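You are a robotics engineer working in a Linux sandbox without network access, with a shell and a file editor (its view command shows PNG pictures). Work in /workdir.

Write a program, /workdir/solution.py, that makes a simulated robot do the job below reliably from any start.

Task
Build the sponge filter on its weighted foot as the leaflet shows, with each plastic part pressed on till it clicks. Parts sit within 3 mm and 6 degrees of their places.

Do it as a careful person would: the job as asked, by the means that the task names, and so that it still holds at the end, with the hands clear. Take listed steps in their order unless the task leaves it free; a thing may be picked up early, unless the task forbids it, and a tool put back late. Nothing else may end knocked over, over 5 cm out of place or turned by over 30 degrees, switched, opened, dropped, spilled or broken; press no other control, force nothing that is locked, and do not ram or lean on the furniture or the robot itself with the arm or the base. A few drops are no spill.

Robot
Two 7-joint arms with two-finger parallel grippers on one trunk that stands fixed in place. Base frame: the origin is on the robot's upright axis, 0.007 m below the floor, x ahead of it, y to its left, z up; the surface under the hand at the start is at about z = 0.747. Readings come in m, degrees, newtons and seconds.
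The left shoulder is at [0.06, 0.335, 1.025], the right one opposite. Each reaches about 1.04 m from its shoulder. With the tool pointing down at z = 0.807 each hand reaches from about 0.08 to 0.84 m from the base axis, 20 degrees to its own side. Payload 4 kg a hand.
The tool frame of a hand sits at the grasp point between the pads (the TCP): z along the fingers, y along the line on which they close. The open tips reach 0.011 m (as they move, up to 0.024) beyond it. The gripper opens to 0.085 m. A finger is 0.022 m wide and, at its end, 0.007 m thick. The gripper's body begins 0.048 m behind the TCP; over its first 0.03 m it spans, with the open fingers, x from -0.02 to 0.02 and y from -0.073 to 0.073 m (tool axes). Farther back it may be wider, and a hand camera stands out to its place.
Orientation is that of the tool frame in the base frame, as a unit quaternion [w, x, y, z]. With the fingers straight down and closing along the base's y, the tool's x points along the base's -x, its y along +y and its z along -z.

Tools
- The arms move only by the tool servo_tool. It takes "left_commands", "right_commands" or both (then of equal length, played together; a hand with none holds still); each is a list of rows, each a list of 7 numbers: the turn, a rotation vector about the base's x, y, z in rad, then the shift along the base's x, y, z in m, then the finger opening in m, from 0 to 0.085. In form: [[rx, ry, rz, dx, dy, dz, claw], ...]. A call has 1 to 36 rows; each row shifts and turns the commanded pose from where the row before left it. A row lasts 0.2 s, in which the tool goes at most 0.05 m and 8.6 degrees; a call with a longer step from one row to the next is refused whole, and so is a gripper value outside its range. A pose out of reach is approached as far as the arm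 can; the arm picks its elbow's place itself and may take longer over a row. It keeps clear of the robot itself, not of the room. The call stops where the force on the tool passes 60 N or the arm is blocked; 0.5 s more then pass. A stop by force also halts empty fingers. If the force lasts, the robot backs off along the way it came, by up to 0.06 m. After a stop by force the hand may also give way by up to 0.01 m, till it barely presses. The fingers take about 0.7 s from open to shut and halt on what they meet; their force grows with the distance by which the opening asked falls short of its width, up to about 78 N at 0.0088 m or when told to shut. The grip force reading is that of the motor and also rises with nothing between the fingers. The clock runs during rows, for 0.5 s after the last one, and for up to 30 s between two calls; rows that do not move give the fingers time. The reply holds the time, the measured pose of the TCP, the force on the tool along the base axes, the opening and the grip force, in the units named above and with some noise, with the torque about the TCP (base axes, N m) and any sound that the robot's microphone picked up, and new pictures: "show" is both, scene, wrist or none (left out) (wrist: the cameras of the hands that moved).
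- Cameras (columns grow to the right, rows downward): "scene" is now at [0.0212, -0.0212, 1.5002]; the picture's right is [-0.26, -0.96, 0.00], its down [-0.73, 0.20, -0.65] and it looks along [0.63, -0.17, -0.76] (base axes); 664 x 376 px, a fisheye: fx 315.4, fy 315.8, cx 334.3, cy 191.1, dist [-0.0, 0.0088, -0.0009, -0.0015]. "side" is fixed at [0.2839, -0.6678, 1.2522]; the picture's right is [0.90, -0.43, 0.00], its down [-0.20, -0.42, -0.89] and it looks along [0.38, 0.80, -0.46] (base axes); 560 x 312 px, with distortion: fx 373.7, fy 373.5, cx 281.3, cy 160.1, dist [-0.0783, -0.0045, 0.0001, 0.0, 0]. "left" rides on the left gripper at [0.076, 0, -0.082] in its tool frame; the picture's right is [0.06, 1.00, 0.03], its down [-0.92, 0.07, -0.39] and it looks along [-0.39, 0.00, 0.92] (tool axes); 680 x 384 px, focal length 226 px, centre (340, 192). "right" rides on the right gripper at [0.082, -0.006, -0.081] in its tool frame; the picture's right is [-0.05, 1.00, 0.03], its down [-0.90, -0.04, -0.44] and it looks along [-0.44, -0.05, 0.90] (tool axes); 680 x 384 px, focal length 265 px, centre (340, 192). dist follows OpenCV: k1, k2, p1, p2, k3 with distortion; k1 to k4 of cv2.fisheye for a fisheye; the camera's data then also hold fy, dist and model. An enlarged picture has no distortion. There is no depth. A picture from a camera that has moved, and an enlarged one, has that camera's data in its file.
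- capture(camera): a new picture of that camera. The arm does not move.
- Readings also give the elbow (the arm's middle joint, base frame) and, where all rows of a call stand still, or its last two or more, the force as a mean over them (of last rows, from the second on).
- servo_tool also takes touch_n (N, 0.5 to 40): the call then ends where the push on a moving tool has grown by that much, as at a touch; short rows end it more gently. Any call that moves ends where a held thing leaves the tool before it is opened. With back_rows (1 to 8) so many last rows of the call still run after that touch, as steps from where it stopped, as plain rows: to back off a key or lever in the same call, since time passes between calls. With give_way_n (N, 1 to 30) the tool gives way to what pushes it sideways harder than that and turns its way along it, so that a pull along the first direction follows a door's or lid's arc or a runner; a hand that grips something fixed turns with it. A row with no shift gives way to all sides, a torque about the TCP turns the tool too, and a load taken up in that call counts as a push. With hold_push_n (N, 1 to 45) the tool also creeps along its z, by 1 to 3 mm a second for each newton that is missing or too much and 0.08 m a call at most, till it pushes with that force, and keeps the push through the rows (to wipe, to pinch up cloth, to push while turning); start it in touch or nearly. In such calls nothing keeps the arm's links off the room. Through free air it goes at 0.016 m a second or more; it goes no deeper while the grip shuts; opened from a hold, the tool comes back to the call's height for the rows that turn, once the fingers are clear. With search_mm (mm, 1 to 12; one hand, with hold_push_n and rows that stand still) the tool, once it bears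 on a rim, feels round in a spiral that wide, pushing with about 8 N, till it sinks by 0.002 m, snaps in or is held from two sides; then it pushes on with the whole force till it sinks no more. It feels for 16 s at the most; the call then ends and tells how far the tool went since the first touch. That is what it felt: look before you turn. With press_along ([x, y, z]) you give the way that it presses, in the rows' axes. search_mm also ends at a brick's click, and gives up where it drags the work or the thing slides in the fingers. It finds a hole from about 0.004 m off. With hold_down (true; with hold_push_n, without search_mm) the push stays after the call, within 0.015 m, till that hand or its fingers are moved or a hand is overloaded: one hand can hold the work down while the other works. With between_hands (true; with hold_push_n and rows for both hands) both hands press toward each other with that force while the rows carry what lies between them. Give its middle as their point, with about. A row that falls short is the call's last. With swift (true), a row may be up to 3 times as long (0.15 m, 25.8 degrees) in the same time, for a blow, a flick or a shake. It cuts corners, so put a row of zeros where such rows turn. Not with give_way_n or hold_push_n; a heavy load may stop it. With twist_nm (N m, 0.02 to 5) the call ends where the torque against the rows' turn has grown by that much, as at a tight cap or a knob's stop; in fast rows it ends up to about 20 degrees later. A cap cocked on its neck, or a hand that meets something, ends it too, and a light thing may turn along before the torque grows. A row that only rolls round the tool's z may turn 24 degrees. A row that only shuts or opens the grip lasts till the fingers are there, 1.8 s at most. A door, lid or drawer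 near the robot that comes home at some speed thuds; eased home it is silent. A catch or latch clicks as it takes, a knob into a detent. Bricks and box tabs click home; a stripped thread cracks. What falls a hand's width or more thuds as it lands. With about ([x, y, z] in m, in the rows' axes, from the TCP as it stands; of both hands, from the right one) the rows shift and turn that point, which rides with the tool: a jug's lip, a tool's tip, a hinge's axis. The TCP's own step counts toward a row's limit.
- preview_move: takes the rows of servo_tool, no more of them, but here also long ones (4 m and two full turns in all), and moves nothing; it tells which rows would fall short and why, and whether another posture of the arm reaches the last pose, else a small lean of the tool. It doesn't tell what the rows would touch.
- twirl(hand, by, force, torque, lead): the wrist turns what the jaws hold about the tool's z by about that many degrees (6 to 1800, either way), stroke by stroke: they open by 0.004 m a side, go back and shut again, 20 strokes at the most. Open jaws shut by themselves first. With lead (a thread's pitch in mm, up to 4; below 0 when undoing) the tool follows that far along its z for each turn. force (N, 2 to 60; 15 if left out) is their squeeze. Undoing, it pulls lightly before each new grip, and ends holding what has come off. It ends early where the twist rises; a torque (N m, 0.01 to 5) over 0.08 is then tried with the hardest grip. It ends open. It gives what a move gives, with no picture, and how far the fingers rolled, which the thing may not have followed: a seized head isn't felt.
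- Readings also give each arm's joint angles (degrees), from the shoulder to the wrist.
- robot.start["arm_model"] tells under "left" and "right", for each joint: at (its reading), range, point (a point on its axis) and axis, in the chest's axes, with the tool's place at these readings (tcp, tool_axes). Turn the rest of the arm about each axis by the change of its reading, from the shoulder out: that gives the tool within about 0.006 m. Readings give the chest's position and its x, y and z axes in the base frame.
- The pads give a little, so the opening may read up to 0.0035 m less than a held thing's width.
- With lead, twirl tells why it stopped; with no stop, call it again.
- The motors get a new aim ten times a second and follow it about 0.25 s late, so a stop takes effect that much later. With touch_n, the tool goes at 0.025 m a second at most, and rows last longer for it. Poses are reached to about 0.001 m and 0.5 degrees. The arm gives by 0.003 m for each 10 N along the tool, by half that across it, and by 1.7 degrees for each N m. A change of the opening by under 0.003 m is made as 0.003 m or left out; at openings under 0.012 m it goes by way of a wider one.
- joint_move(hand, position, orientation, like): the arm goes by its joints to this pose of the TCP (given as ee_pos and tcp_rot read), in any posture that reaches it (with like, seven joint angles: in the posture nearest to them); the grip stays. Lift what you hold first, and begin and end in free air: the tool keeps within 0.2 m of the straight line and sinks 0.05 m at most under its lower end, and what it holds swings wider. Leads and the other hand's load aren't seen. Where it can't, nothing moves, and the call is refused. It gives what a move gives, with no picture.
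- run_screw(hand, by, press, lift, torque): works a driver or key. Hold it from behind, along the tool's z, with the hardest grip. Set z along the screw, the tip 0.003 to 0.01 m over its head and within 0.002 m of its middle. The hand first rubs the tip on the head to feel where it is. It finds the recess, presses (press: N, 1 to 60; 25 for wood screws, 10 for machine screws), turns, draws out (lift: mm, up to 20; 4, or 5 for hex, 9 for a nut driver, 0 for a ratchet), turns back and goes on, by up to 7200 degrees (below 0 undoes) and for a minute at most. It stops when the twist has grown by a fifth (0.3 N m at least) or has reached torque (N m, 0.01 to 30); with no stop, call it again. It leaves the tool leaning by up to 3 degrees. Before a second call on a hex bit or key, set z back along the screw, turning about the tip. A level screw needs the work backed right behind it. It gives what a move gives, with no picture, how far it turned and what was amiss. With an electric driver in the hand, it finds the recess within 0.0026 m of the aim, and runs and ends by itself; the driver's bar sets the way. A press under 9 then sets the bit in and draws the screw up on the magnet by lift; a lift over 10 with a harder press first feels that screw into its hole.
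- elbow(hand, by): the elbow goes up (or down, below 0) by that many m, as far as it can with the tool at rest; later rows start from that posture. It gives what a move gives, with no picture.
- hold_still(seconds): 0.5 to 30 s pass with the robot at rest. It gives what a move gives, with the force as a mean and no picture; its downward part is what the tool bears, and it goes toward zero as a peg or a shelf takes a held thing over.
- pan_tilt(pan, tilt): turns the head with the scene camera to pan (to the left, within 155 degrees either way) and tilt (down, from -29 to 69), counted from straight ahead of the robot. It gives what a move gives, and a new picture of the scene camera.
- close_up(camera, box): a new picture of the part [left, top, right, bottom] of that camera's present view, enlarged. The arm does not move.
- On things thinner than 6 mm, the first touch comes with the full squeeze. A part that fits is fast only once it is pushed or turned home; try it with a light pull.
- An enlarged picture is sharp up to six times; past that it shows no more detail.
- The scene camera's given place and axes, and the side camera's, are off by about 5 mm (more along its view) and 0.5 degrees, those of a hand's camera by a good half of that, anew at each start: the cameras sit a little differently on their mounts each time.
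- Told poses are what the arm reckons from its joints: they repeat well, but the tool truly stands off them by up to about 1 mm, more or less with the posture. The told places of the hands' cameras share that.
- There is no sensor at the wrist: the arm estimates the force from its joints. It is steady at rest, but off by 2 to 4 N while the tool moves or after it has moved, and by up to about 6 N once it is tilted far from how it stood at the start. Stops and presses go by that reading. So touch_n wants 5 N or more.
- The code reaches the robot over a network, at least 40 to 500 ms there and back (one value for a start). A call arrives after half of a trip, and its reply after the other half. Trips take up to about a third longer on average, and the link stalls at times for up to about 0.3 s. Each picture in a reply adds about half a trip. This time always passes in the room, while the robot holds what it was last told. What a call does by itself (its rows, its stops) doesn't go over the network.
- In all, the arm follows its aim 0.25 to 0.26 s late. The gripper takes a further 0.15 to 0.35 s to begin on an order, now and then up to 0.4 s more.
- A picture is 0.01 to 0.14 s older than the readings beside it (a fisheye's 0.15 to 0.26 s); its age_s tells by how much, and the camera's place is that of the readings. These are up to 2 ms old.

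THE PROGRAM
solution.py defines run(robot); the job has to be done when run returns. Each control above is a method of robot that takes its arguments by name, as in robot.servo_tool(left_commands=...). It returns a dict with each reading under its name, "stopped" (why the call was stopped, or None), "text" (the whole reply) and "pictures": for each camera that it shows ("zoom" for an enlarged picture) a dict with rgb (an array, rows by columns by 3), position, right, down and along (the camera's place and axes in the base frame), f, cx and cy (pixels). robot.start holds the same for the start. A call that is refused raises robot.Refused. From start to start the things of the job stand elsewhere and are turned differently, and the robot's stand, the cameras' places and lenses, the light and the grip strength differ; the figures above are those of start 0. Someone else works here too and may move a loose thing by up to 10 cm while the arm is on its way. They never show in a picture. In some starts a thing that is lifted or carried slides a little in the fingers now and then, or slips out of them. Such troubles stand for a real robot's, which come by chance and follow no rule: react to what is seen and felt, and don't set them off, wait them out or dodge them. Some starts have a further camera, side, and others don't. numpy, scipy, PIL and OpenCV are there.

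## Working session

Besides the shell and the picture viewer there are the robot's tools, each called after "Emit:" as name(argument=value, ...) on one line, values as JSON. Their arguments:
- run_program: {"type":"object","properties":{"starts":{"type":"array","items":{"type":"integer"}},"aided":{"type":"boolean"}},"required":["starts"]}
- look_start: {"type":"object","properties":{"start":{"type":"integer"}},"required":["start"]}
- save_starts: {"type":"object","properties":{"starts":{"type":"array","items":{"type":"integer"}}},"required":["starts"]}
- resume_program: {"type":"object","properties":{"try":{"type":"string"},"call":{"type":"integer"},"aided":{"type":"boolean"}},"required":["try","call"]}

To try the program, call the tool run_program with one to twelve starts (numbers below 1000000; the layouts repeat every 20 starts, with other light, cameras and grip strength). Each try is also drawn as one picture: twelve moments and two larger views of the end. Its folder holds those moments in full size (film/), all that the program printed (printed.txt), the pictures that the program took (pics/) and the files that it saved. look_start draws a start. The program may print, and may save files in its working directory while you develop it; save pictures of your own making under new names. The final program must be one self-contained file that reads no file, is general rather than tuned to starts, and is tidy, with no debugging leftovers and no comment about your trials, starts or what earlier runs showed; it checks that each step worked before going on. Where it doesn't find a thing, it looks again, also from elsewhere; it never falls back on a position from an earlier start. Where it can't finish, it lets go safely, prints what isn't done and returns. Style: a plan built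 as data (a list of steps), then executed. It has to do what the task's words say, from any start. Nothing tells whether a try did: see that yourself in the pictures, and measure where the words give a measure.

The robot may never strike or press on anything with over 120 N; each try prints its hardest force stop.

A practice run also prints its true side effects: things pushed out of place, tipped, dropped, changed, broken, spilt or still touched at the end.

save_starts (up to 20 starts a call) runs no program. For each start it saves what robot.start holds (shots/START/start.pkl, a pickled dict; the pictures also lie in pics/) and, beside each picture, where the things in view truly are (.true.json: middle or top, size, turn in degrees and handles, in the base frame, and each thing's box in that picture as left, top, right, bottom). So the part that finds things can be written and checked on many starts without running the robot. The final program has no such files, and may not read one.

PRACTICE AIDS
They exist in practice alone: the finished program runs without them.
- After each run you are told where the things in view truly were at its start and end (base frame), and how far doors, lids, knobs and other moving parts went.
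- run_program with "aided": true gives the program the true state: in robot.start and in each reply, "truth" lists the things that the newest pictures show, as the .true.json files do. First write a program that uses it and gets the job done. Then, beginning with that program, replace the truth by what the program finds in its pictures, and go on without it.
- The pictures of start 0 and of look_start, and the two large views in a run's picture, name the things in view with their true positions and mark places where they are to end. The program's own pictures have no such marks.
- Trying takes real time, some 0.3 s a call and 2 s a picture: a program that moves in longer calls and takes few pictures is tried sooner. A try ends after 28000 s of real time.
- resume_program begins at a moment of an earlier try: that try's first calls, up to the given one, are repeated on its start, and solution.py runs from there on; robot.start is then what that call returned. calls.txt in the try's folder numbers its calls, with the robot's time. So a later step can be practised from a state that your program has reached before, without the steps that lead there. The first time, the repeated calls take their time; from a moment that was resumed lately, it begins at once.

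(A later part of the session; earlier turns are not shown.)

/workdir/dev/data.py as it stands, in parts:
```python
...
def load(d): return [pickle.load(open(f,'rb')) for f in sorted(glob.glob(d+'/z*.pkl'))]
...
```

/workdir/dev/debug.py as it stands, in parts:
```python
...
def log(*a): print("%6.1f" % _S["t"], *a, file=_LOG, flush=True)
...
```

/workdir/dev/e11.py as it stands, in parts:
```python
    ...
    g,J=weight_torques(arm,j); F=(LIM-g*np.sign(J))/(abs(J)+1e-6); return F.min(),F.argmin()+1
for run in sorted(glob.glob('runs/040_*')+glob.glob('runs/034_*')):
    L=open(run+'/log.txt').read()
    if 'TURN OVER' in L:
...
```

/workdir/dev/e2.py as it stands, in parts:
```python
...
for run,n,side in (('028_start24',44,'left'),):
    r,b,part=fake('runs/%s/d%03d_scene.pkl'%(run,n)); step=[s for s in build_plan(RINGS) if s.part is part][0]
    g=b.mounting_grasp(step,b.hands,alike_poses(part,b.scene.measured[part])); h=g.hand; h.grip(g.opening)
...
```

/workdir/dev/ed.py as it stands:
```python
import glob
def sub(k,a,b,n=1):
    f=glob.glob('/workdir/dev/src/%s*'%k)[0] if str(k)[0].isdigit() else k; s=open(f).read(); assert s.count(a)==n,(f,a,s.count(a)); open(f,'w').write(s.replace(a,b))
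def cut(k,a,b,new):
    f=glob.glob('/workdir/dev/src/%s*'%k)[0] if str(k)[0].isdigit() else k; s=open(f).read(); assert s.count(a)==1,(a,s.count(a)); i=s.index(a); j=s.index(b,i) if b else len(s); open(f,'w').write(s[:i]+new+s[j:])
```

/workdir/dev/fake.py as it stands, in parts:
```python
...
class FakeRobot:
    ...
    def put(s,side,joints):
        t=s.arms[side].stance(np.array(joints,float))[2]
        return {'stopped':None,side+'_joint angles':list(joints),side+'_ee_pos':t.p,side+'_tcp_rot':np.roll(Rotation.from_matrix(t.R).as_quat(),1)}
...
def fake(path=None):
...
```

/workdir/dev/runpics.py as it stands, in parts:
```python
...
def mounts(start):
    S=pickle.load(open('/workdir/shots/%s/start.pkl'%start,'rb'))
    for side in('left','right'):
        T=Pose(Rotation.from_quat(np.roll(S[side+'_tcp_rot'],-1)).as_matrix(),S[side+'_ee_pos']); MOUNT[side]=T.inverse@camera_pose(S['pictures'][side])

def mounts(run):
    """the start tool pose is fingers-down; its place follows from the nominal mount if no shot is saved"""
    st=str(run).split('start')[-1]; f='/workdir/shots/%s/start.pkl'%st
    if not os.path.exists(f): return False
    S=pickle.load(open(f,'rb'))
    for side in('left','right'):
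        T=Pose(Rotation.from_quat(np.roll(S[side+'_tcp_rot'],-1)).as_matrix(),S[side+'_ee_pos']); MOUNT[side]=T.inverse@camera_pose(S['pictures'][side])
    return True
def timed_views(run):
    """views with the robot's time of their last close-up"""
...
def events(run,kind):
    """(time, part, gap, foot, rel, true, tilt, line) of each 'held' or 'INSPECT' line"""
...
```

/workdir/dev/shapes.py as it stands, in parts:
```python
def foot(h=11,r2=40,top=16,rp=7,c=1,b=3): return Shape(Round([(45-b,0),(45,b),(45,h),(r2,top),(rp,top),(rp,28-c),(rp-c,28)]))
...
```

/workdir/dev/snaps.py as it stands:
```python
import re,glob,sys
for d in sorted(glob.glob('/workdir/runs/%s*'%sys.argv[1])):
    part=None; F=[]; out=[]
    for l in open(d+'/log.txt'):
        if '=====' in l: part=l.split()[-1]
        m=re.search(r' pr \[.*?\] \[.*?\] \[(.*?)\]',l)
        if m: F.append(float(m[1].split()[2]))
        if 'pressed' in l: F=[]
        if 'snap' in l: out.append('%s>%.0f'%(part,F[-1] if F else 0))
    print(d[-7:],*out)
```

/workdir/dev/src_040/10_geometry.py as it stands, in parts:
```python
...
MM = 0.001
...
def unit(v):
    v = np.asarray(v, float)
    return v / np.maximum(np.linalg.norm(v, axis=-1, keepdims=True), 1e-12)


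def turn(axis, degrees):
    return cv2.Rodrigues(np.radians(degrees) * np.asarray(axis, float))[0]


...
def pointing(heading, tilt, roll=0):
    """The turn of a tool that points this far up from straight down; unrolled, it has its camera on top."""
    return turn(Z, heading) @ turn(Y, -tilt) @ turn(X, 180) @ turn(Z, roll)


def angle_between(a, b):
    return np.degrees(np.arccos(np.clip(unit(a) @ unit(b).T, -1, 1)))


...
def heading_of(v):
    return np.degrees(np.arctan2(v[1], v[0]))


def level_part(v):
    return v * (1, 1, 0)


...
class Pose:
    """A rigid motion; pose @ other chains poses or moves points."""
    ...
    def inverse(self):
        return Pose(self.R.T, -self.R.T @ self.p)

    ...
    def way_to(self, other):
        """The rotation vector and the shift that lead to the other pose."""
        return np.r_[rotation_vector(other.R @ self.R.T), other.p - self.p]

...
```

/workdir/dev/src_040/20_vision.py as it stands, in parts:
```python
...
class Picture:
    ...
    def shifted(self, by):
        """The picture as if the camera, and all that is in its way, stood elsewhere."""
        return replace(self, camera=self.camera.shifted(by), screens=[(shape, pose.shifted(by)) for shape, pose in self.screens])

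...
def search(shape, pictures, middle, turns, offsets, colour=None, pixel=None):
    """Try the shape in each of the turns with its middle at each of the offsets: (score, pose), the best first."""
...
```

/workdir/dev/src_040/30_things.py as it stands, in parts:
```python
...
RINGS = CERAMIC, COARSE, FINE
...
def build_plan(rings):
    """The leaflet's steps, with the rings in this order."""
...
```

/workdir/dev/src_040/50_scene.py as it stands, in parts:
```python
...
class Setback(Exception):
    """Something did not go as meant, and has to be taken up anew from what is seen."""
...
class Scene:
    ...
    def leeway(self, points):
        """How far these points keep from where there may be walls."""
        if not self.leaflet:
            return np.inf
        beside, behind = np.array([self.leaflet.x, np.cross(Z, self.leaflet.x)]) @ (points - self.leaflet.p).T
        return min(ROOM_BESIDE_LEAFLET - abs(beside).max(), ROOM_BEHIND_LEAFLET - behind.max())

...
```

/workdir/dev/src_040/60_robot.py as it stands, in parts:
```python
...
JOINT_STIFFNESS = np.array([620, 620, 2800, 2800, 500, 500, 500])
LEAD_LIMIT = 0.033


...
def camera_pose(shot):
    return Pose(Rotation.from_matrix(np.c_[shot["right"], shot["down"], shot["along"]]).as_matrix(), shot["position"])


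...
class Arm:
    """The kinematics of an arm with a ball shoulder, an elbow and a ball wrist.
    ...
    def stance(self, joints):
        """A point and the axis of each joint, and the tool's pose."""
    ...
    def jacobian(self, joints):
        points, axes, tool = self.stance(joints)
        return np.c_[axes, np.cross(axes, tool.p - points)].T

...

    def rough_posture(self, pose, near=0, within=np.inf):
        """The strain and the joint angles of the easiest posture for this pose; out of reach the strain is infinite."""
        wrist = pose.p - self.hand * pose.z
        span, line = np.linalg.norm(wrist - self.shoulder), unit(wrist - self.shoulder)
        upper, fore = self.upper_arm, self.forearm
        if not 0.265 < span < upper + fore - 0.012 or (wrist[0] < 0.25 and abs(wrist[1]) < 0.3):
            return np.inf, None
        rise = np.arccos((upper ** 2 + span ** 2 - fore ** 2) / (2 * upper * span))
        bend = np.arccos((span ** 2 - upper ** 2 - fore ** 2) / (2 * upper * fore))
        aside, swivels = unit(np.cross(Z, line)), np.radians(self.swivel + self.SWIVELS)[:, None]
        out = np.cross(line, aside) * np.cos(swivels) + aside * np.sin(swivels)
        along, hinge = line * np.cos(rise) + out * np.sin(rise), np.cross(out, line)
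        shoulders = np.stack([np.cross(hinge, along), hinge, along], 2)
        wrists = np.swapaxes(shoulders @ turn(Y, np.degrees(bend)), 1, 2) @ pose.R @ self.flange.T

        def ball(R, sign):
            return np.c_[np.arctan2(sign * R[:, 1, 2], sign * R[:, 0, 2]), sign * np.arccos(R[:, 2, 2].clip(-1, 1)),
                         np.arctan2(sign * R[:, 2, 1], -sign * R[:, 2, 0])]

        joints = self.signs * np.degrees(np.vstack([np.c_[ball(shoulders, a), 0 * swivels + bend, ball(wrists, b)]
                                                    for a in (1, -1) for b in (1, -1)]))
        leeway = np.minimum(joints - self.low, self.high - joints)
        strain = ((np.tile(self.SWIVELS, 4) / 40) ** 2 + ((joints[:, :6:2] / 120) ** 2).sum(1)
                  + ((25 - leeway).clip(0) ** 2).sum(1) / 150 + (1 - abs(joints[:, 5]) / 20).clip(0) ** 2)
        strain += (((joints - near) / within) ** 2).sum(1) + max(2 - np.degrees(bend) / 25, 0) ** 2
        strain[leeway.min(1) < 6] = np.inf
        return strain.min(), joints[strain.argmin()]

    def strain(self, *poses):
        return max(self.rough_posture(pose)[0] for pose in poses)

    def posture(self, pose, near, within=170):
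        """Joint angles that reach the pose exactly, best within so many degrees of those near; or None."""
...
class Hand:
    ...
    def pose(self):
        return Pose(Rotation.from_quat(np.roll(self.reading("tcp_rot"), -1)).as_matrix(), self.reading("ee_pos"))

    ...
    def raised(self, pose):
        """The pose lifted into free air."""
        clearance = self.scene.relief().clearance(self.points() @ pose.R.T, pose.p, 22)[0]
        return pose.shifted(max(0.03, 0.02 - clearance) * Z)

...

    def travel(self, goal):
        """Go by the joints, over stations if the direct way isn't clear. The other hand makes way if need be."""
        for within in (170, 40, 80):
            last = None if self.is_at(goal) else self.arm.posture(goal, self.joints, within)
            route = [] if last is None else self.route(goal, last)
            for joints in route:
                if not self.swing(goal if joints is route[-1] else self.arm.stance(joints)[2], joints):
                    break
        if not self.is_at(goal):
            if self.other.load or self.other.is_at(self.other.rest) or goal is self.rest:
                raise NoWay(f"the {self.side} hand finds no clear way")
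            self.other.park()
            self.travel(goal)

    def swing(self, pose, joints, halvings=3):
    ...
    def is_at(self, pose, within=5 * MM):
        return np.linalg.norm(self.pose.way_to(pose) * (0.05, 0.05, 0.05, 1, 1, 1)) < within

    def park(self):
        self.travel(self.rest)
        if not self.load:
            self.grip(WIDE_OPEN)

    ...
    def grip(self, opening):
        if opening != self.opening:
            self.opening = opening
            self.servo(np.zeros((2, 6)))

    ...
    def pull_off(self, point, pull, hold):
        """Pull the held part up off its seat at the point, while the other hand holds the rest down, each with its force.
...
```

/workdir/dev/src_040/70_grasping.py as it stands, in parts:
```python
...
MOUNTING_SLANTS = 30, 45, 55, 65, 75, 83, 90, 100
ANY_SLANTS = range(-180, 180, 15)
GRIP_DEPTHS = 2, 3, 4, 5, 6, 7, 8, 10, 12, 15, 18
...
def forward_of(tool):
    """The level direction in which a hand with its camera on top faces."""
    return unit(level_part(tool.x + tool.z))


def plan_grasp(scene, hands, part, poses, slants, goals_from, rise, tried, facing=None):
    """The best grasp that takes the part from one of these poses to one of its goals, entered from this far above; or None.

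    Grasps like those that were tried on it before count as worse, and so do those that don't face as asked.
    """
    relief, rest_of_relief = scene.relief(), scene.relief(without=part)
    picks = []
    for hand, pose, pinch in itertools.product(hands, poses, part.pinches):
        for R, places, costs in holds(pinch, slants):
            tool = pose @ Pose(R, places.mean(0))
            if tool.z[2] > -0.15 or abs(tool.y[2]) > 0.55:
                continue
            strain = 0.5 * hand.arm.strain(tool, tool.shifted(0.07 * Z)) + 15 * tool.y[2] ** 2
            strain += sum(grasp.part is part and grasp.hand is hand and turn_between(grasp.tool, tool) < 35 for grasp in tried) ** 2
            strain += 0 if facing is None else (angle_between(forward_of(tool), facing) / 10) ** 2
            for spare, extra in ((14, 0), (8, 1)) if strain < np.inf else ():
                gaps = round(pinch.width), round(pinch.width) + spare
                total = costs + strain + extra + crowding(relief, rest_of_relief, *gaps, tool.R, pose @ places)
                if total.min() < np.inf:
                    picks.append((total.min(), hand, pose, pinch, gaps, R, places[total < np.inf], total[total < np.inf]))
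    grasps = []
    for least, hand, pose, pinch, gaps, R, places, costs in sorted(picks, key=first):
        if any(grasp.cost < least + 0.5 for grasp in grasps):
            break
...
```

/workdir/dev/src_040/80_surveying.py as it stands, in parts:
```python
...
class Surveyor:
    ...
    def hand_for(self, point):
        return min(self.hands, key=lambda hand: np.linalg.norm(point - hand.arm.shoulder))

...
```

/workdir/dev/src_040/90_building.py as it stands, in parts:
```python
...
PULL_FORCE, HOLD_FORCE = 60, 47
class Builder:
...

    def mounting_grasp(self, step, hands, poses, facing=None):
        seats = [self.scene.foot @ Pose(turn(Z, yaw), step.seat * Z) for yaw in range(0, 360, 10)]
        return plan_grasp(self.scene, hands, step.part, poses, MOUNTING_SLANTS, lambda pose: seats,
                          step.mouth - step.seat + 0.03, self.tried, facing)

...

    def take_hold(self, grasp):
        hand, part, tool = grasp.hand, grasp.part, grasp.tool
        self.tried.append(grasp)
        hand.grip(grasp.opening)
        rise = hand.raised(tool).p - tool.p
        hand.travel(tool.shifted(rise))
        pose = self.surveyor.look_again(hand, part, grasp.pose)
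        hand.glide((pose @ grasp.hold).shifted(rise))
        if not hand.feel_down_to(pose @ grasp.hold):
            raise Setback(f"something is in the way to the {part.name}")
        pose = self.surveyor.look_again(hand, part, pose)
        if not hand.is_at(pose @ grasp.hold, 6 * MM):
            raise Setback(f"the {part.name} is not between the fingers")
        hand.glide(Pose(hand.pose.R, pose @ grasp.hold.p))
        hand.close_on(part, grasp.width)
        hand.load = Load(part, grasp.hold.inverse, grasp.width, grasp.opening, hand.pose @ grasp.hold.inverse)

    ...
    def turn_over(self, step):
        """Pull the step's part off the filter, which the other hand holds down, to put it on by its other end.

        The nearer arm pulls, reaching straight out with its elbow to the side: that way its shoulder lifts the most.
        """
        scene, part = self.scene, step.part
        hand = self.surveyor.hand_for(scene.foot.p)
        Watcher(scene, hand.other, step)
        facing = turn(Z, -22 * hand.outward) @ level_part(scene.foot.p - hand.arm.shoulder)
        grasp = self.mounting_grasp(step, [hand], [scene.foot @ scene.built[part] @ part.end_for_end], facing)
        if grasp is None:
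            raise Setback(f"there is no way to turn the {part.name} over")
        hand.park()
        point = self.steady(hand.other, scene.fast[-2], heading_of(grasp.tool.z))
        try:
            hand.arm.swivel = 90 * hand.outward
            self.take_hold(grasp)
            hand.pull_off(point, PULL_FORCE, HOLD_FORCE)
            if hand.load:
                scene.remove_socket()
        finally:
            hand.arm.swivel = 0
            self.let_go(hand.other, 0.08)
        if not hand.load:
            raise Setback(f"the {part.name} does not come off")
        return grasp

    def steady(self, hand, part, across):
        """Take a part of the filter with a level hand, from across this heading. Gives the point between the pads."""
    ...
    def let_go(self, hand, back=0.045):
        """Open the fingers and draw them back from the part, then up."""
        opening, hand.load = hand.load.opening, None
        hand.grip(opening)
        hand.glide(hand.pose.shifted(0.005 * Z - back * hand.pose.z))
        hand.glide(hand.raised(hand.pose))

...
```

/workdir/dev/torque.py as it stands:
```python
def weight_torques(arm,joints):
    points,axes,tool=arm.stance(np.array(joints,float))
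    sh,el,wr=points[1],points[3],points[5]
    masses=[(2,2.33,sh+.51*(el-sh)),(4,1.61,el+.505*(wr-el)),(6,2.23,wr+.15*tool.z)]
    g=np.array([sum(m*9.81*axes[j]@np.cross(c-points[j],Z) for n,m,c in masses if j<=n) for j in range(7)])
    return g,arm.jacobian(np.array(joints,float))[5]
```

```bash
cd /workdir; cat > dev/e12.py <<'E'
exec(open('/workdir/dev/fake.py').read()); exec(open('/workdir/dev/torque.py').read())
r,b,part=fake(); LIM=np.array([35.5]*4+[8.2]*3)
def lift(arm,j):
    g,J=weight_torques(arm,j); F=(LIM-g*np.sign(J))/(abs(J)+1e-6); return F.min(),F.argmin()+1
Arm.SWIVELS=np.array([0.]); h=b.hands[0]
for p in np.array([(.70,.02,.91),(.65,.03,.91),(.61,.08,.91),(.5,.15,.91)]):
    for slant in (0,30,50,70,80,90,100,110):
        out=[]
        for sw in range(-170,171,10):
            h.arm.swivel=sw
            for hd in range(-130,91,5) if slant else (-30,):
                R=pointing(hd,slant); st,j=h.arm.rough_posture(Pose(R,p-R@(.008*Z)))
                if j is not None: out.append((*lift(h.arm,j),sw,round((hd-heading_of(p-h.arm.shoulder))),h.arm.stance(j)[0][3].round(2)*100))
        print(p[:2]*100,slant,*['| %.0f J%d sw %d hd %d el %s'%max((o for o in out if lo<=o[2]<=hi),key=first,default=(0,)*5) for lo,hi in((0,110),(111,180))])
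E
OMP_NUM_THREADS=1 python3 dev/e12.py; for r in 028 034 039 040; do python3 dev/snaps.py $r; done 2>/dev/null | grep -o "start[0-9]* .*tube>[0-9]*" | sed 's/ core.*cap>[0-9-]*//' | sort -u | tr '\n' ';'
```

```text
[70.  2.] 0 | 0 J0 sw 0 hd 0 el 0 | 0 J0 sw 0 hd 0 el 0
[70.  2.] 30 | 23 J2 sw 70 hd -19 el [ 43.  41. 120.] | 18 J2 sw 120 hd -19 el [ 48.  39. 102.]
[70.  2.] 50 | 33 J2 sw 70 hd -19 el [ 42.  49. 118.] | 27 J2 sw 120 hd -19 el [45. 46. 96.]
[70.  2.] 70 | 41 J2 sw 70 hd -24 el [ 41.  54. 112.] | 31 J6 sw 120 hd -9 el [43. 48. 88.]
[70.  2.] 80 | 41 J3 sw 70 hd -24 el [ 42.  54. 109.] | 31 J2 sw 120 hd -54 el [41. 53. 89.]
[70.  2.] 90 | 45 J3 sw 110 hd -19 el [38. 55. 86.] | 41 J2 sw 120 hd -44 el [37. 54. 84.]
[70.  2.] 100 | 47 J3 sw 110 hd -19 el [37. 54. 83.] | 50 J2 sw 120 hd -24 el [34. 53. 79.]
[70.  2.] 110 | 45 J5 sw 110 hd -14 el [36. 51. 80.] | 47 J2 sw 130 hd -19 el [31. 49. 73.]
[65.  3.] 0 | 14 J2 sw 60 hd -3 el [ 43.  26. 120.] | 13 J2 sw 120 hd -3 el [ 47.  25. 109.]
[65.  3.] 30 | 32 J2 sw 70 hd -23 el [ 42.  44. 121.] | 24 J2 sw 120 hd -28 el [ 47.  42. 102.]
[65.  3.] 50 | 45 J2 sw 70 hd -18 el [ 41.  51. 119.] | 33 J2 sw 120 hd -13 el [45. 46. 95.]
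[65.  3.] 70 | 48 J3 sw 60 hd -23 el [ 40.  53. 117.] | 30 J6 sw 120 hd -58 el [41. 54. 91.]
[65.  3.] 80 | 43 J3 sw 70 hd -23 el [ 41.  56. 109.] | 32 J6 sw 120 hd -53 el [38. 56. 87.]
[65.  3.] 90 | 45 J6 sw 110 hd -23 el [35. 57. 85.] | 43 J6 sw 120 hd -48 el [35. 56. 83.]
[65.  3.] 100 | 48 J3 sw 110 hd -23 el [34. 57. 82.] | 56 J5 sw 120 hd -18 el [32. 54. 77.]
[65.  3.] 110 | 46 J6 sw 110 hd -18 el [34. 54. 79.] | 63 J2 sw 130 hd -38 el [30. 52. 74.]
[61.  8.] 0 | 22 J2 sw 60 hd -5 el [ 42.  34. 124.] | 19 J2 sw 120 hd -5 el [ 48.  32. 107.]
[61.  8.] 30 | 46 J2 sw 70 hd -25 el [ 39.  50. 122.] | 33 J2 sw 120 hd -30 el [ 46.  47. 101.]
[61.  8.] 50 | 61 J6 sw 50 hd -25 el [ 34.  51. 128.] | 37 J6 sw 130 hd -10 el [44. 46. 91.]
[61.  8.] 70 | 51 J3 sw 60 hd -25 el [ 36.  58. 118.] | 30 J6 sw 120 hd -15 el [38. 55. 87.]
[61.  8.] 80 | 43 J3 sw 70 hd -55 el [ 36.  62. 108.] | 30 J6 sw 120 hd -55 el [34. 60. 86.]
[61.  8.] 90 | 47 J3 sw 110 hd -50 el [32. 62. 86.] | 40 J6 sw 120 hd -50 el [31. 60. 82.]
[61.  8.] 100 | 52 J3 sw 110 hd -25 el [29. 61. 81.] | 58 J6 sw 120 hd -20 el [27. 58. 76.]
[61.  8.] 110 | 47 J6 sw 110 hd -20 el [29. 59. 78.] | 67 J4 sw 130 hd -35 el [24. 56. 72.]
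[50. 15.] 0 | 52 J2 sw 60 hd -7 el [ 38.  44. 128.] | 37 J2 sw 120 hd -7 el [ 47.  41. 104.]
[50. 15.] 30 | 92 J5 sw 40 hd -7 el [ 26.  47. 137.] | 61 J2 sw 120 hd -22 el [ 43.  53. 102.]
[50. 15.] 50 | 92 J3 sw 40 hd -42 el [ 25.  55. 133.] | 44 J2 sw 120 hd 18 el [48. 35. 97.]
[50. 15.] 70 | 59 J3 sw 70 hd -32 el [ 26.  68. 113.] | 35 J2 sw 120 hd 58 el [43. 20. 88.]
[50. 15.] 80 | 56 J3 sw 80 hd -32 el [ 25.  71. 102.] | 33 J2 sw 120 hd 68 el [42. 19. 85.]
[50. 15.] 90 | 58 J3 sw 90 hd -32 el [21. 71. 92.] | 34 J6 sw 120 hd -52 el [19. 66. 80.]
[50. 15.] 100 | 70 J3 sw 110 hd -37 el [15. 67. 80.] | 51 J6 sw 120 hd -42 el [15. 65. 76.]
[50. 15.] 110 | 51 J6 sw 110 hd -22 el [15. 64. 76.] | 67 J4 sw 130 hd -37 el [11. 59. 70.]
start21 tube>11 tube>8;start22 tube>11;start22 tube>15 tube>14;start23 tube>16;start24 tube>8;start25 tube>13 tube>13;start26 tube>32;start27 tube>12;start28 tube>16 tube>17;start29 tube>20 tube>29;start31 tube>20 tube>18;start32 tube>21;start33 tube>13 tube>8;start34 tube>26 tube>27;start34 tube>26 tube>29;start35 tube>35 tube>36;start36 tube>31;start37 tube>18 tube>18;start38 tube>10 tube>12;start39 tube>33;start40 tube>27;start41 tube>19;start48 tube>12 tube>8;start49 tube>42;start50 tube>20 tube>21;start51 tube>26;start52 tube>34;start53 tube>10 tube>12;start54 tube>10 tube>10;
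```

```bash
cd /workdir; python3 - <<'E'
import sys; sys.path.insert(0,'/workdir/dev')
from ed import *
sub(60,'LEAD_LIMIT = 0.033\n','TORQUE_LIMITS = np.array([35.5, 35.5, 35.5, 35.5, 8, 8, 8])\nLIMB_WEIGHTS = 23, 16, 21.5\nLEAD_LIMIT = 0.033\n')
sub(60,'''    def rough_posture(self, pose, near=0, within=np.inf):
        """The strain and the joint angles of the easiest posture for this pose; out of reach the strain is infinite."""
''','''    def strength(self, joints):
        """How hard the tool can pull upward in this posture."""
        points, axes, tool = self.stance(joints)
        ends = np.array([*points[1::2], tool.p])
        *limbs, lever = (np.cross(axes, place - points)[:, 2] for place in (*(ends[1:] + ends[:-1]) / 2, tool.p))
        borne = LIMB_WEIGHTS @ (limbs * (np.arange(7) < [[3], [5], [7]]))
        return np.min((TORQUE_LIMITS - borne * np.sign(lever)) / (abs(lever) + 1e-6))

    def postures(self, pose):
        """The strains and the joint angles of the postures that reach this pose."""
''')
sub(60,'''abs(wrist[1]) < 0.3):
            return np.inf, None
''','''abs(wrist[1]) < 0.3):
            return np.empty(0), np.empty((0, 7))
''')
cut(60,'        strain = ((np.tile(self.SWIVELS, 4)','    def strain(self','''        strains = ((np.tile(self.SWIVELS, 4) / 40) ** 2 + ((joints[:, :6:2] / 120) ** 2).sum(1)
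                   + ((25 - leeway).clip(0) ** 2).sum(1) / 150 + (1 - abs(joints[:, 5]) / 20).clip(0) ** 2
                   + max(2 - np.degrees(bend) / 25, 0) ** 2)
        allowed = leeway.min(1) > 6
        return strains[allowed], joints[allowed]

    def rough_posture(self, pose, near=0, within=np.inf):
        """The strain and the joint angles of the easiest posture for this pose; out of reach the strain is infinite."""
        strains, joints = self.postures(pose)
        return min(zip(strains + (((joints - near) / within) ** 2).sum(1), joints), key=first, default=(np.inf, None))

    def strongest_posture(self, pose):
        """The strength, less the strain, and the joint angles of the best posture to pull upward at this pose."""
        return max(((self.strength(joints) - strain, joints) for strain, joints in zip(*self.postures(pose))),
                   key=first, default=(0, None))

''')
sub(60,'''    def travel(self, goal):
        """Go by the joints, over stations if the direct way isn't clear. The other hand makes way if need be."""
        for within in (170, 40, 80):
            last = None if self.is_at(goal) else self.arm.posture(goal, self.joints, within)
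''','''    def travel(self, goal, like=None):
        """Go by the joints, over stations if the direct way isn't clear, and end in a posture like this one, if given.

        The other hand makes way if need be.
        """
        for within in (170, 40, 80):
            near = (self.joints, within) if like is None else (like, 5)
            last = None if self.is_at(goal) else self.arm.posture(goal, *near)
''')
sub(60,'''            self.other.park()
            self.travel(goal)
''','''            self.other.park()
            self.travel(goal, like)
''')
sub(70,'rise, tried, facing=None):','rise, tried, pull=0):')
sub(70,"and so do those that don't face as asked.","and so do those in which the arm\n    falls short of this upward pull.")
sub(70,"            strain += 0 if facing is None else (angle_between(forward_of(tool), facing) / 10) ** 2\n",
 "            strain += pull and max(pull - hand.arm.strongest_posture(tool)[0], 0) / 2\n")
sub(70,'ANY_SLANTS =','TURNING_SLANTS = 100, 105, 110\nANY_SLANTS =')
sub(90,'def mounting_grasp(self, step, hands, poses, facing=None):','def mounting_grasp(self, step, hands, poses, slants=MOUNTING_SLANTS, pull=0):')
sub(90,'''poses, MOUNTING_SLANTS, lambda pose: seats,
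                          step.mouth - step.seat + 0.03, self.tried, facing)''','''poses, slants, lambda pose: seats,
                          step.mouth - step.seat + 0.03, self.tried, pull)''')
cut(90,'        The nearer arm pulls, reaching','            hand.pull_off(','''        The nearer arm pulls, with its elbow out to the side: that way two joints of its shoulder share the load.
        """
        scene, part = self.scene, step.part
        hand = self.surveyor.hand_for(scene.foot.p)
        hand.park()
        Watcher(scene, hand.other, step)
        poses = [scene.foot @ scene.built[part] @ part.end_for_end @ Pose(turn(Z, spin)) for spin in range(0, 15, 3)]
        hand.arm.swivel = 65 * hand.outward
        try:
            grasp = self.mounting_grasp(step, [hand], poses, TURNING_SLANTS, PULL_FORCE)
            if grasp is None:
                raise Setback(f"there is no way to turn the {part.name} over")
            point = self.steady(hand.other, scene.fast[-2], heading_of(grasp.tool.z))
            self.take_hold(grasp, hand.arm.strongest_posture(grasp.tool)[1])
''')
sub(90,'''            self.let_go(hand.other, 0.08)
''','''            if hand.other.load:
                self.let_go(hand.other, 0.08)
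''')
sub(90,'def take_hold(self, grasp):','def take_hold(self, grasp, posture=None):')
sub(90,'hand.travel(tool.shifted(rise))','hand.travel(tool.shifted(rise), posture)')
E
cat > dev/e13.py <<'E'
exec(open('/workdir/dev/fake.py').read()); import re
plan=build_plan(RINGS)
for run in sorted(glob.glob('runs/040_*')+glob.glob('runs/034_*')):
    L=open(run+'/log.txt').read()
    m=re.search(r'TURN OVER.*?GRASP lift[^\n]* (\d+)\n',L,re.S) or re.search(r'GRASP outlet[^\n]* (\d+)\n',L,re.S)
    if not m: continue
    r,b,part=fake(run+'/d%03d_scene.pkl'%int(m[1])); sc=b.scene; t=time.time()
    Watcher=lambda *a:None
    def th(g,post):
        h=g.hand; h.grip(g.opening); h.travel(h.raised(g.tool),post); j=h.joints
        for k in range(10): j=j+np.degrees(np.linalg.lstsq(h.arm.jacobian(j),h.arm.stance(j)[2].way_to(g.tool)/(10-k),rcond=.01)[0])
        print(run[5:],(sc.foot.p[:2]*100).round(),h.side,'cost %.1f slant %.0f F %.0f/%.0f'%(g.cost,angle_between(g.tool.z,-Z),h.arm.strength(post),h.arm.strength(j)),post.round(),'in tool',g.hold.inverse.p/MM,'hd %.0f'%heading_of((g.goal@g.hold).z),len(r.log),end=' ')
        h.arm.swivel=0; h.other.load=None; h.other.park(); h.travel(h.raised((g.goal@g.hold).shifted(.014*Z))); print(len(r.log),'%.1f'%h.arm.strain(g.goal@g.hold),end=' '); raise Setback('ok')
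    b.take_hold=th
    for h in b.hands: h.feel_down_to=lambda p,h=h: b.link.readings.update(r.put(h.side,h.arm.posture(p,h.joints,5))) or True
    try: b.turn_over(plan[6])
    except Setback as e: print(e,'%.1fs'%(time.time()-t))
E
OMP_NUM_THREADS=1 python3 dev/e13.py
```

```text
034_start22 [68. 11.] left cost 8.8 slant 70 F 48/48 [ -36.   72.  -65.  116.    4.  -30. -115.] in tool [-33.8   0.   -2.4] hd -30 4 8 1.4 ok 4.4s
034_start25 [68. -9.] right cost 8.8 slant 70 F 48/47 [ -34.   73.  -65.  114.    7.  -28. -116.] in tool [-33.8   0.   -2.4] hd 45 4 8 0.7 ok 4.0s
034_start29 [61.  8.] left cost 7.8 slant 70 F 49/45 [-38.  71. -60.  96. -32.  29. -63.] in tool [-35.7   0.   -3.1] hd -45 6 10 1.1 ok 4.6s
034_start32 [70. -3.] right cost 11.1 slant 75 F 41/40 [ -30.   81.  -71.  104.    8.  -21. -108.] in tool [-36.7   0.   -2.9] hd 50 5 9 0.2 ok 4.4s
034_start34 [59. -5.] right cost 7.7 slant 70 F 51/43 [ -36.   71.  -66.  125.   11.  -29. -117.] in tool [-30.1   0.   -1. ] hd 50 7 12 1.1 ok 4.5s
034_start35 [70. -2.] right cost 11.2 slant 75 F 42/42 [ -30.   81.  -71.  108.    4.  -27. -106.] in tool [-23.2   0.    6.7] hd 50 5 9 0.3 ok 4.4s
034_start37 [62.  1.] left cost 8.4 slant 70 F 48/48 [ -29.   71.  -66.  117.    7.  -27. -116.] in tool [-30.1   0.   -1. ] hd -45 6 10 1.2 ok 4.6s
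034_start38 [ 74. -11.] right cost 11.5 slant 75 F 42/40 [ -37.   79.  -73.  107.   -0.  -27. -104.] in tool [-17.4   0.    5.2] hd 45 5 9 0.2 ok 4.7s
034_start40 [70.  3.] left cost 10.8 slant 75 F 43/41 [ -30.   76.  -68.  107.   11.  -24. -116.] in tool [-23.2   0.    6.7] hd -45 6 10 0.3 ok 4.5s
034_start50 [69. -5.] right cost 10.3 slant 70 F 44/42 [ -30.   75.  -70.  111.   -7.  -29. -103.] in tool [-30.1   0.   -1. ] hd 35 5 9 1.0 ok 4.6s
040_start22 [68. 10.] left cost 8.8 slant 70 F 48/48 [ -36.   72.  -65.  116.    5.  -30. -115.] in tool [-33.8   0.    0.6] hd -30 4 8 1.5 ok 4.4s
040_start34 [59. -5.] right cost 7.2 slant 70 F 51/44 [ -36.   72.  -66.  125.   11.  -29. -116.] in tool [-33.8   0.    0.6] hd 50 7 12 1.1 ok 4.6s
040_start36 [62. 18.] left cost 8.1 slant 70 F 51/43 [ -49.   72.  -65.  126.   12.  -29. -117.] in tool [-30.1   0.   -1. ] hd -50 5 9 0.8 ok 4.5s
040_start39 [65.  3.] left cost 8.8 slant 70 F 48/47 [ -30.   71.  -66.  115.    6.  -26. -116.] in tool [-31.9   0.    1.3] hd -45 6 10 0.9 ok 4.4s
040_start48 [67.  5.] left cost 8.9 slant 70 F 47/47 [ -31.   72.  -66.  113.    4.  -27. -115.] in tool [-30.1   0.   -1. ] hd -45 6 10 0.7 ok 4.4s
040_start49 [61.  8.] left cost 7.8 slant 70 F 48/44 [-38.  71. -60.  97. -33.  28. -62.] in tool [-35.7   0.   -3.1] hd -45 6 10 1.1 ok 4.9s
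040_start51 [70.  4.] left cost 10.7 slant 75 F 42/41 [ -30.   78.  -67.  107.   13.  -25. -117.] in tool [-29.    0.    2.1] hd -45 5 9 0.3 ok 4.6s
040_start52 [70. -3.] right cost 10.9 slant 75 F 41/41 [ -30.   80.  -72.  105.    4.  -21. -106.] in tool [-23.2   0.    0.7] hd 50 6 10 0.2 ok 4.5s
040_start53 [ 65. -11.] right cost 8.1 slant 70 F 49/49 [ -38.   72.  -65.  120.    7.  -31. -115.] in tool [-33.8   0.   -2.4] hd 45 5 9 0.8 ok 4.4s
040_start54 [59. -5.] right cost 8.0 slant 70 F 49/44 [-35.  71. -60.  97. -31.  30. -63.] in tool [-35.7   0.   -0.1] hd 50 5 10 1.1 ok 5.1s
```

```bash
cd /workdir; awk '$2>1304 && $2<1312' runs/040_start39/calls.txt | head -4; python3 dev/probe.py 39 runs/040_start39/d091_scene.pkl 6; grep -c . runs/040_*/log.txt | tr '\n' ' '; grep -h "SETBACK" runs/040_*/log.txt | cut -c8- | sort | uniq -c
```

```text
868 1304.8 s servo_tool
869 1306.0 s servo_tool
870 1307.7 s servo_tool
871 1311.5 s joint_move
runs/040_start22/log.txt:732 runs/040_start34/log.txt:770 runs/040_start36/log.txt:541 runs/040_start39/log.txt:735 runs/040_start48/log.txt:695 runs/040_start49/log.txt:575 runs/040_start51/log.txt:549 runs/040_start52/log.txt:554 runs/040_start53/log.txt:791 runs/040_start54/log.txt:790       1 SETBACK the air inlet is no longer where it was
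      2 SETBACK the coarse sponge catches on the rim
      8 SETBACK the lift tube does not come off
      1 SETBACK the lift tube is not in the fingers
```

Emit:
resume_program(try="040_start39", call=869, aided=true)

```text
start 39: the program ran to its end; ended at 1718 s after 252 calls; force stops 0; side effects: none; picture: runs/042_start39/film.png
truly, at the start (base frame, m): weighted filter foot middle [0.65, 0.032, 0.756], turned -156.0 degrees; ceramic ring middle [0.561, 0.336, 0.761], turned -13.0 degrees; coarse sponge middle [0.643, 0.213, 0.769], turned 17.0 degrees; fine sponge middle [0.547, 0.236, 0.765], turned -115.0 degrees; air stone middle [0.535, -0.193, 0.757], turned -69.0 degrees; slotted core middle [0.718, -0.141, 0.801], turned 116.0 degrees; sponge cap middle [0.597, -0.062, 0.772], turned 165.0 degrees; lift tube middle [0.722, -0.104, 0.762], turned 95.0 degrees; outlet spout middle [0.617, -0.234, 0.754], turned -165.0 degrees; air inlet middle [0.658, -0.174, 0.759], turned -29.0 degrees; tube board middle [0.639, -0.125, 0.751], turned -71.0 degrees; sponge board middle [0.649, 0.265, 0.747], turned -101.0 degrees; teal t-shirt middle [0.713, -0.423, 0.777], its own corners (two of the hem, then the upper outer ends) [[0.736, -0.484, 0.744], [0.691, -0.432, 0.744], [0.729, -0.318, 0.744], [0.754, -0.4, 0.743]], the middle of its top edge [0.736, -0.408, 0.819], 17% lying open
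truly, at the end (base frame, m): weighted filter foot middle [0.649, 0.03, 0.756], turned -158.0 degrees; ceramic ring middle [0.649, 0.03, 0.768], turned 25.0 degrees; coarse sponge middle [0.649, 0.03, 0.796], turned 76.0 degrees; fine sponge middle [0.649, 0.03, 0.828], turned -123.0 degrees; air stone middle [0.649, 0.031, 0.856], turned -71.0 degrees; slotted core middle [0.649, 0.03, 0.809], turned 140.0 degrees; sponge cap middle [0.649, 0.03, 0.865], turned 153.0 degrees; lift tube middle [0.649, 0.03, 0.904], turned 47.0 degrees; outlet spout middle [0.644, 0.025, 0.942], turned -129.0 degrees; air inlet middle [0.649, 0.03, 0.967], turned -142.0 degrees; teal t-shirt middle [0.713, -0.423, 0.777], its own corners (two of the hem, then the upper outer ends) [[0.736, -0.484, 0.744], [0.691, -0.432, 0.744], [0.729, -0.318, 0.744], [0.754, -0.4, 0.743]], the middle of its top edge [0.736, -0.408, 0.819], 17% lying open
The lift tube is home.
The outlet spout is home.
The air inlet is home.
The sponge filter is built.
```

```bash
cd /workdir; for f in $(grep -l "catches on the rim" runs/040_*/log.txt); do r=$(basename $(dirname $f)); echo $r; dev/L $r ' jm | pr | follow True| map | pegs | measured |calib|again 0.[5-9]' | sed -n '/===== coarse/,/===== fine/p' | cut -c1-165; done; grep -h "check gap" runs/040_*/log.txt | grep -E "of (57|30)" | grep -v "asked 50.0" | awk '{print $4}' | uniq | sort | tr '\n' ' '
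```

```text
040_start39
 331.4 ===== coarse sponge
 372.3 GRASP coarse sponge left cost 0.7 w 57/71 in tool [-26.3 -0. 17.4] pick tilt 65 roll 0 place tilt 65 hd -45 1.9s 26
 389.2 ! servo_tool stopped in row 2 (left hand): the held thing left the tool; heard None
 393.3 check gap 54.0 of 57.0 asked 53.7 F 1
 411.5 held 0.59 sup [78. 60.] d [0.2 0.6 -0.3] [-0.3 0.4 -0.] rel [3.9 -1.2 149.8] TRUE[4. 0. 150.] 0  gap 54.0 -40/76 58/26 98/36 d029
 420.1 held 0.59 sup [82. 60.] d [0.7 -0.2 0.3] [-0.2 0.5 -0.] rel [-0.5 -0.6 120.9] TRUE[0. 1. 120.] 0  gap 54.0 -36/72 98/36 57/26 d030
 427.5 held 0.59 sup [76. 59.] d [0.4 0. 0.5] [0.1 -0. -0.] rel [1. 1. 119.6] TRUE[1. 2. 119.] 1  gap 54.0 -39/72 58/26 98/36 d031
 435.1 held 0.59 sup [67. 59.] d [0.9 0.1 -0.1] [-0.1 0. -0.] rel [0.5 0.6 119.5] TRUE[0. 1. 119.] 1  gap 54.0 -37/72 98/36 58/26 d032
 441.4 ! servo_tool stopped in row 1 (left hand): the held thing left the tool; heard None
 443.3 pressed 9.2 of 9.0
 447.2 held 0.51 sup [83. 54.] d [0.6 0. -0.6] [-0.2 -0.6 -0.] rel [-2. -2.2 115.4] TRUE[-1. -1. 115.] 2  gap 54.0 -32/71 58/26 98/36 d033
 447.2 SETBACK the coarse sponge catches on the rim
 458.7 held 0.62 sup [78. 64.] d [0.6 0.7 -0.6] [0.2 0. 0.] rel [-1.5 -1.1 145.] TRUE[-1. -1. 145.] 2  gap 54.0 -33/74 88/26 47/26 d034
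 468.5 held 0.59 sup [81. 61.] d [1.2 1.2 -0.] [-0.1 0.1 -0.] rel [-0.1 0.1 121.4] TRUE[0. 0. 121.] 1  gap 54.0 -36/72 47/26 87/26 d035
 477.2 held 0.58 sup [80. 61.] d [1.1 1.3 -0.1] [-0. -0.1 -0.] rel [0.2 -0.1 119.8] TRUE[1. 0. 119.] 1  gap 54.0 -36/72 87/26 47/26 d036
 485.1 pressed 8.8 of 9.0
 490.2 held 0.60 sup [74. 63.] d [0.7 0.4 -0.5] [-0.4 0.4 -0.] rel [0. -0.2 112.2] TRUE[0. 0. 112.] 0  gap 54.0 -38/71 47/26 88/26 d037
 507.3 pressed 77.6 of 75.8
 516.8 INSPECT 0.87 sup [71. 92.] d [0.2 0.7 -1.2] [0. 0.2 -0.3] rel [-0.6 -0.2 35.9] TRUE[-1. 0. 36.] 0  gap 70.8 87/26 47/26 d038
 516.8 ===== fine sponge
040_start54
 331.5 ===== coarse sponge
 372.5 GRASP coarse sponge left cost 0.4 w 57/71 in tool [-26.1 -0. 15.1] pick tilt 63 roll 0 place tilt 75 hd -50 0.6s 25
 394.2 ! servo_tool stopped in row 2 (left hand): the held thing left the tool; heard None
 406.5 ! servo_tool stopped in row 2 (left hand): the held thing left the tool; heard None
 407.9 check gap 54.5 of 57.0 asked 53.4 F 1
 428.3 held 0.82 sup [81. 84.] d [-0.2 -1.2 0.4] [-0.4 -0.3 0.] rel [1.6 -2.8 148.6] TRUE[1. -3. 148.] 0  gap 54.7 -48/68 53/24 92/33 d028
 437.8 held 0.81 sup [87. 84.] d [-0.6 -1.1 0.5] [-0. -0. 0.] rel [0.3 -0.9 121.2] TRUE[0. -1. 121.] 0  gap 54.7 -48/63 92/33 53/24 d029
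 446.2 held 0.82 sup [87. 85.] d [-0.1 -1. 0.3] [-0. -0. 0.] rel [0.4 0.4 120.2] TRUE[0. 0. 120.] 0  gap 54.7 -49/62 53/24 92/33 d030
 456.3 pressed 9.4 of 9.0
 460.3 held 0.70 sup [84. 71.] d [-0.2 -1. 0.9] [0.4 0.4 0.] rel [-0.6 0.8 108.6] TRUE[-1. 1. 107.] 3  gap 53.6 -49/60 92/33 53/23 d031
 460.3 SETBACK the coarse sponge catches on the rim
 475.1 held 0.71 sup [80. 73.] d [0. -0.9 0.3] [-0.1 -0.6 0.] rel [0.4 0.4 148.8] TRUE[0. 0. 149.] 0  gap 53.6 -49/70 43/14 83/23 d032
 486.2 held 0.70 sup [75. 72.] d [-0.6 -0.3 0.1] [0.1 0.3 0.] rel [-0.5 0. 121.3] TRUE[-1. 0. 121.] 0  gap 53.6 -49/67 83/23 43/14 d033
 496.4 held 0.72 sup [89. 75.] d [0.1 -0.3 0.2] [-0. 0. 0.] rel [0.6 0.4 119.3] TRUE[0. 0. 119.] 0  gap 53.6 -48/66 43/14 83/24 d034
 506.6 held 0.71 sup [81. 74.] d [0.1 -0.6 0.1] [-0. -0. 0.] rel [-1.7 -1.2 120.4] TRUE[-2. -1. 120.] 0  gap 53.6 -46/66 83/23 43/14 d035
 516.8 held 0.70 sup [85. 73.] d [-0. -0.9 -0.1] [-0.4 -0.1 0.] rel [-0. 0.5 119.4] TRUE[-1. 0. 119.] 1  gap 53.6 -49/66 43/14 83/23 d036
 525.4 pressed 9.9 of 9.0
 531.1 held 0.62 sup [83. 66.] d [0.2 -0.1 0.1] [-0.1 -0.4 0.] rel [-0. -0.3 110.] TRUE[-1. -1. 109.] 1  gap 53.6 -48/65 83/23 43/14 d037
 551.0 pressed 73.4 of 73.1
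 561.5 INSPECT 0.87 sup [77. 91.] d [-0.5 -0.3 0.1] [0. 0.1 0.1] rel [-0.2 0.6 35.6] TRUE[-1. 0. 36.] 0  gap 70.8 43/14 83/23 d038
 561.5 ===== fine sponge
24.8 25.2 26.0 26.3 26.5 26.6 26.7 26.8 26.8 26.8 53.6 53.9 54.0 54.0 54.1 54.3 54.3 54.3 54.3 54.4 54.4 54.4 54.5 54.5 54.9 
```

```bash
cd /workdir; cat > dev/e14.py <<'E'
exec(open('/workdir/dev/runpics.py').read())
A=[]
for run in sorted(glob.glob('runs/040_*')):
    mounts(run) or mounts(0); V,ts,cal=timed_views(run); last=None
    for t,part,gap,foot,rel,true,tilt,l in events(run,'held'):
        k=np.searchsorted(ts,t+.01)+1; c=V[k]; tool=camera_pose(json.load(open(c[2]+'.json')))@MOUNT[c[1]].inverse
        if last and last[0] is part and abs(rel[2]-last[1][2])<.004:
            b=last[2].inverse@(foot+last[1]); moved=tool@b-last[2]@b; y=unit(level_part(tool.y)); B=np.array([np.cross(y,Z),y])
            A.append(np.r_[B@-last[1],B@moved,B@(rel-last[1])]/MM)
            if run[-2:] in('39','54'): print(run[-2:],part.name[:6],'cmd/read/seen',A[-1])
A=np.array(A); print(len(A),'read-cmd',(A[:,2:4]-A[:,:2]).std(0).round(2).tolist(),'seen-read',(A[:,4:]-A[:,2:4]).std(0).round(2).tolist())
E
OMP_NUM_THREADS=1 python3 dev/e14.py; dev/L 040_start39 zzz | awk '$1>435 && $1<444' | grep " pr "
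```

```text
 439.7 pr [0. 0.5 -2.5] [0. 0.2 0.1] [-1.6 -0.6 1.4] 0.054 0.1
 440.4 pr [0.3 0.4 -4.5] [-0.1 0. -0.1] [-2.7 0.2 1.8] 0.054 0.4
 441.4 pr [0.5 0.6 -6.8] [0. -0. 0.1] [-1.8 0.7 1.8] 0.054 0.8
 442.1 pr [-0.2 -0.3 -9.2] [0. -0. 0.1] [-1.1 1.6 3.8] 0.054 1.2
 443.3 pr [-0.4 -0.8 -9.7] [0.1 0.1 0.1] [-0.6 0.9 2.5] 0.0536 0.2Traceback (most recent call last):
  File "/workdir/dev/e14.py", line 11, in <module>
    A=np.array(A); print(len(A),'read-cmd',(A[:,2:4]-A[:,:2]).std(0).round(2).tolist(),'seen-read',(A[:,4:]-A[:,2:4]).std(0).round(2).tolist())
                                            ~^^^^^^^
IndexError: too many indices for array: array is 1-dimensional, but 2 were indexed
```

```bash
cd /workdir; sed -i "s/^A=np.array(A)/        last=part,rel,tool\nA=np.array(A)/" dev/e14.py; OMP_NUM_THREADS=1 python3 dev/e14.py
```

```text
39 slotte cmd/read/seen [1.  1.5 1.4 2.  2.3 2.9]
39 slotte cmd/read/seen [-1.3 -1.4 -1.3 -2.2 -1.6 -1.7]
39 coarse cmd/read/seen [ 0.1 -0.8 -0.2 -1.6  0.1 -2.2]
39 coarse cmd/read/seen [-0.   1.4  0.2  1.1  0.1  0.6]
39 coarse cmd/read/seen [-0.1 -0.  -0.5 -0.1 -0.4 -0.1]
54 cerami cmd/read/seen [ 0.9 -0.3  0.8 -0.5  0.8 -0.9]
54 coarse cmd/read/seen [ 0.9 -0.4  0.7 -0.6  0.9 -0.9]
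54 coarse cmd/read/seen [-0.3 -0.4 -0.7 -0.7 -0.4 -1.1]
54 coarse cmd/read/seen [0.1 0.7 0.6 1.7 0.3 2.8]
54 coarse cmd/read/seen [-0.2 -2.1 -0.2 -1.5  0.2 -2.4]
54 air st cmd/read/seen [0.2 0.8 0.7 1.1 0.6 1.7]
54 sponge cmd/read/seen [ 0.1 -1.6 -0.7 -1.8 -0.3 -1.7]
19 read-cmd [0.47, 0.53] seen-read [0.3, 0.51]
```

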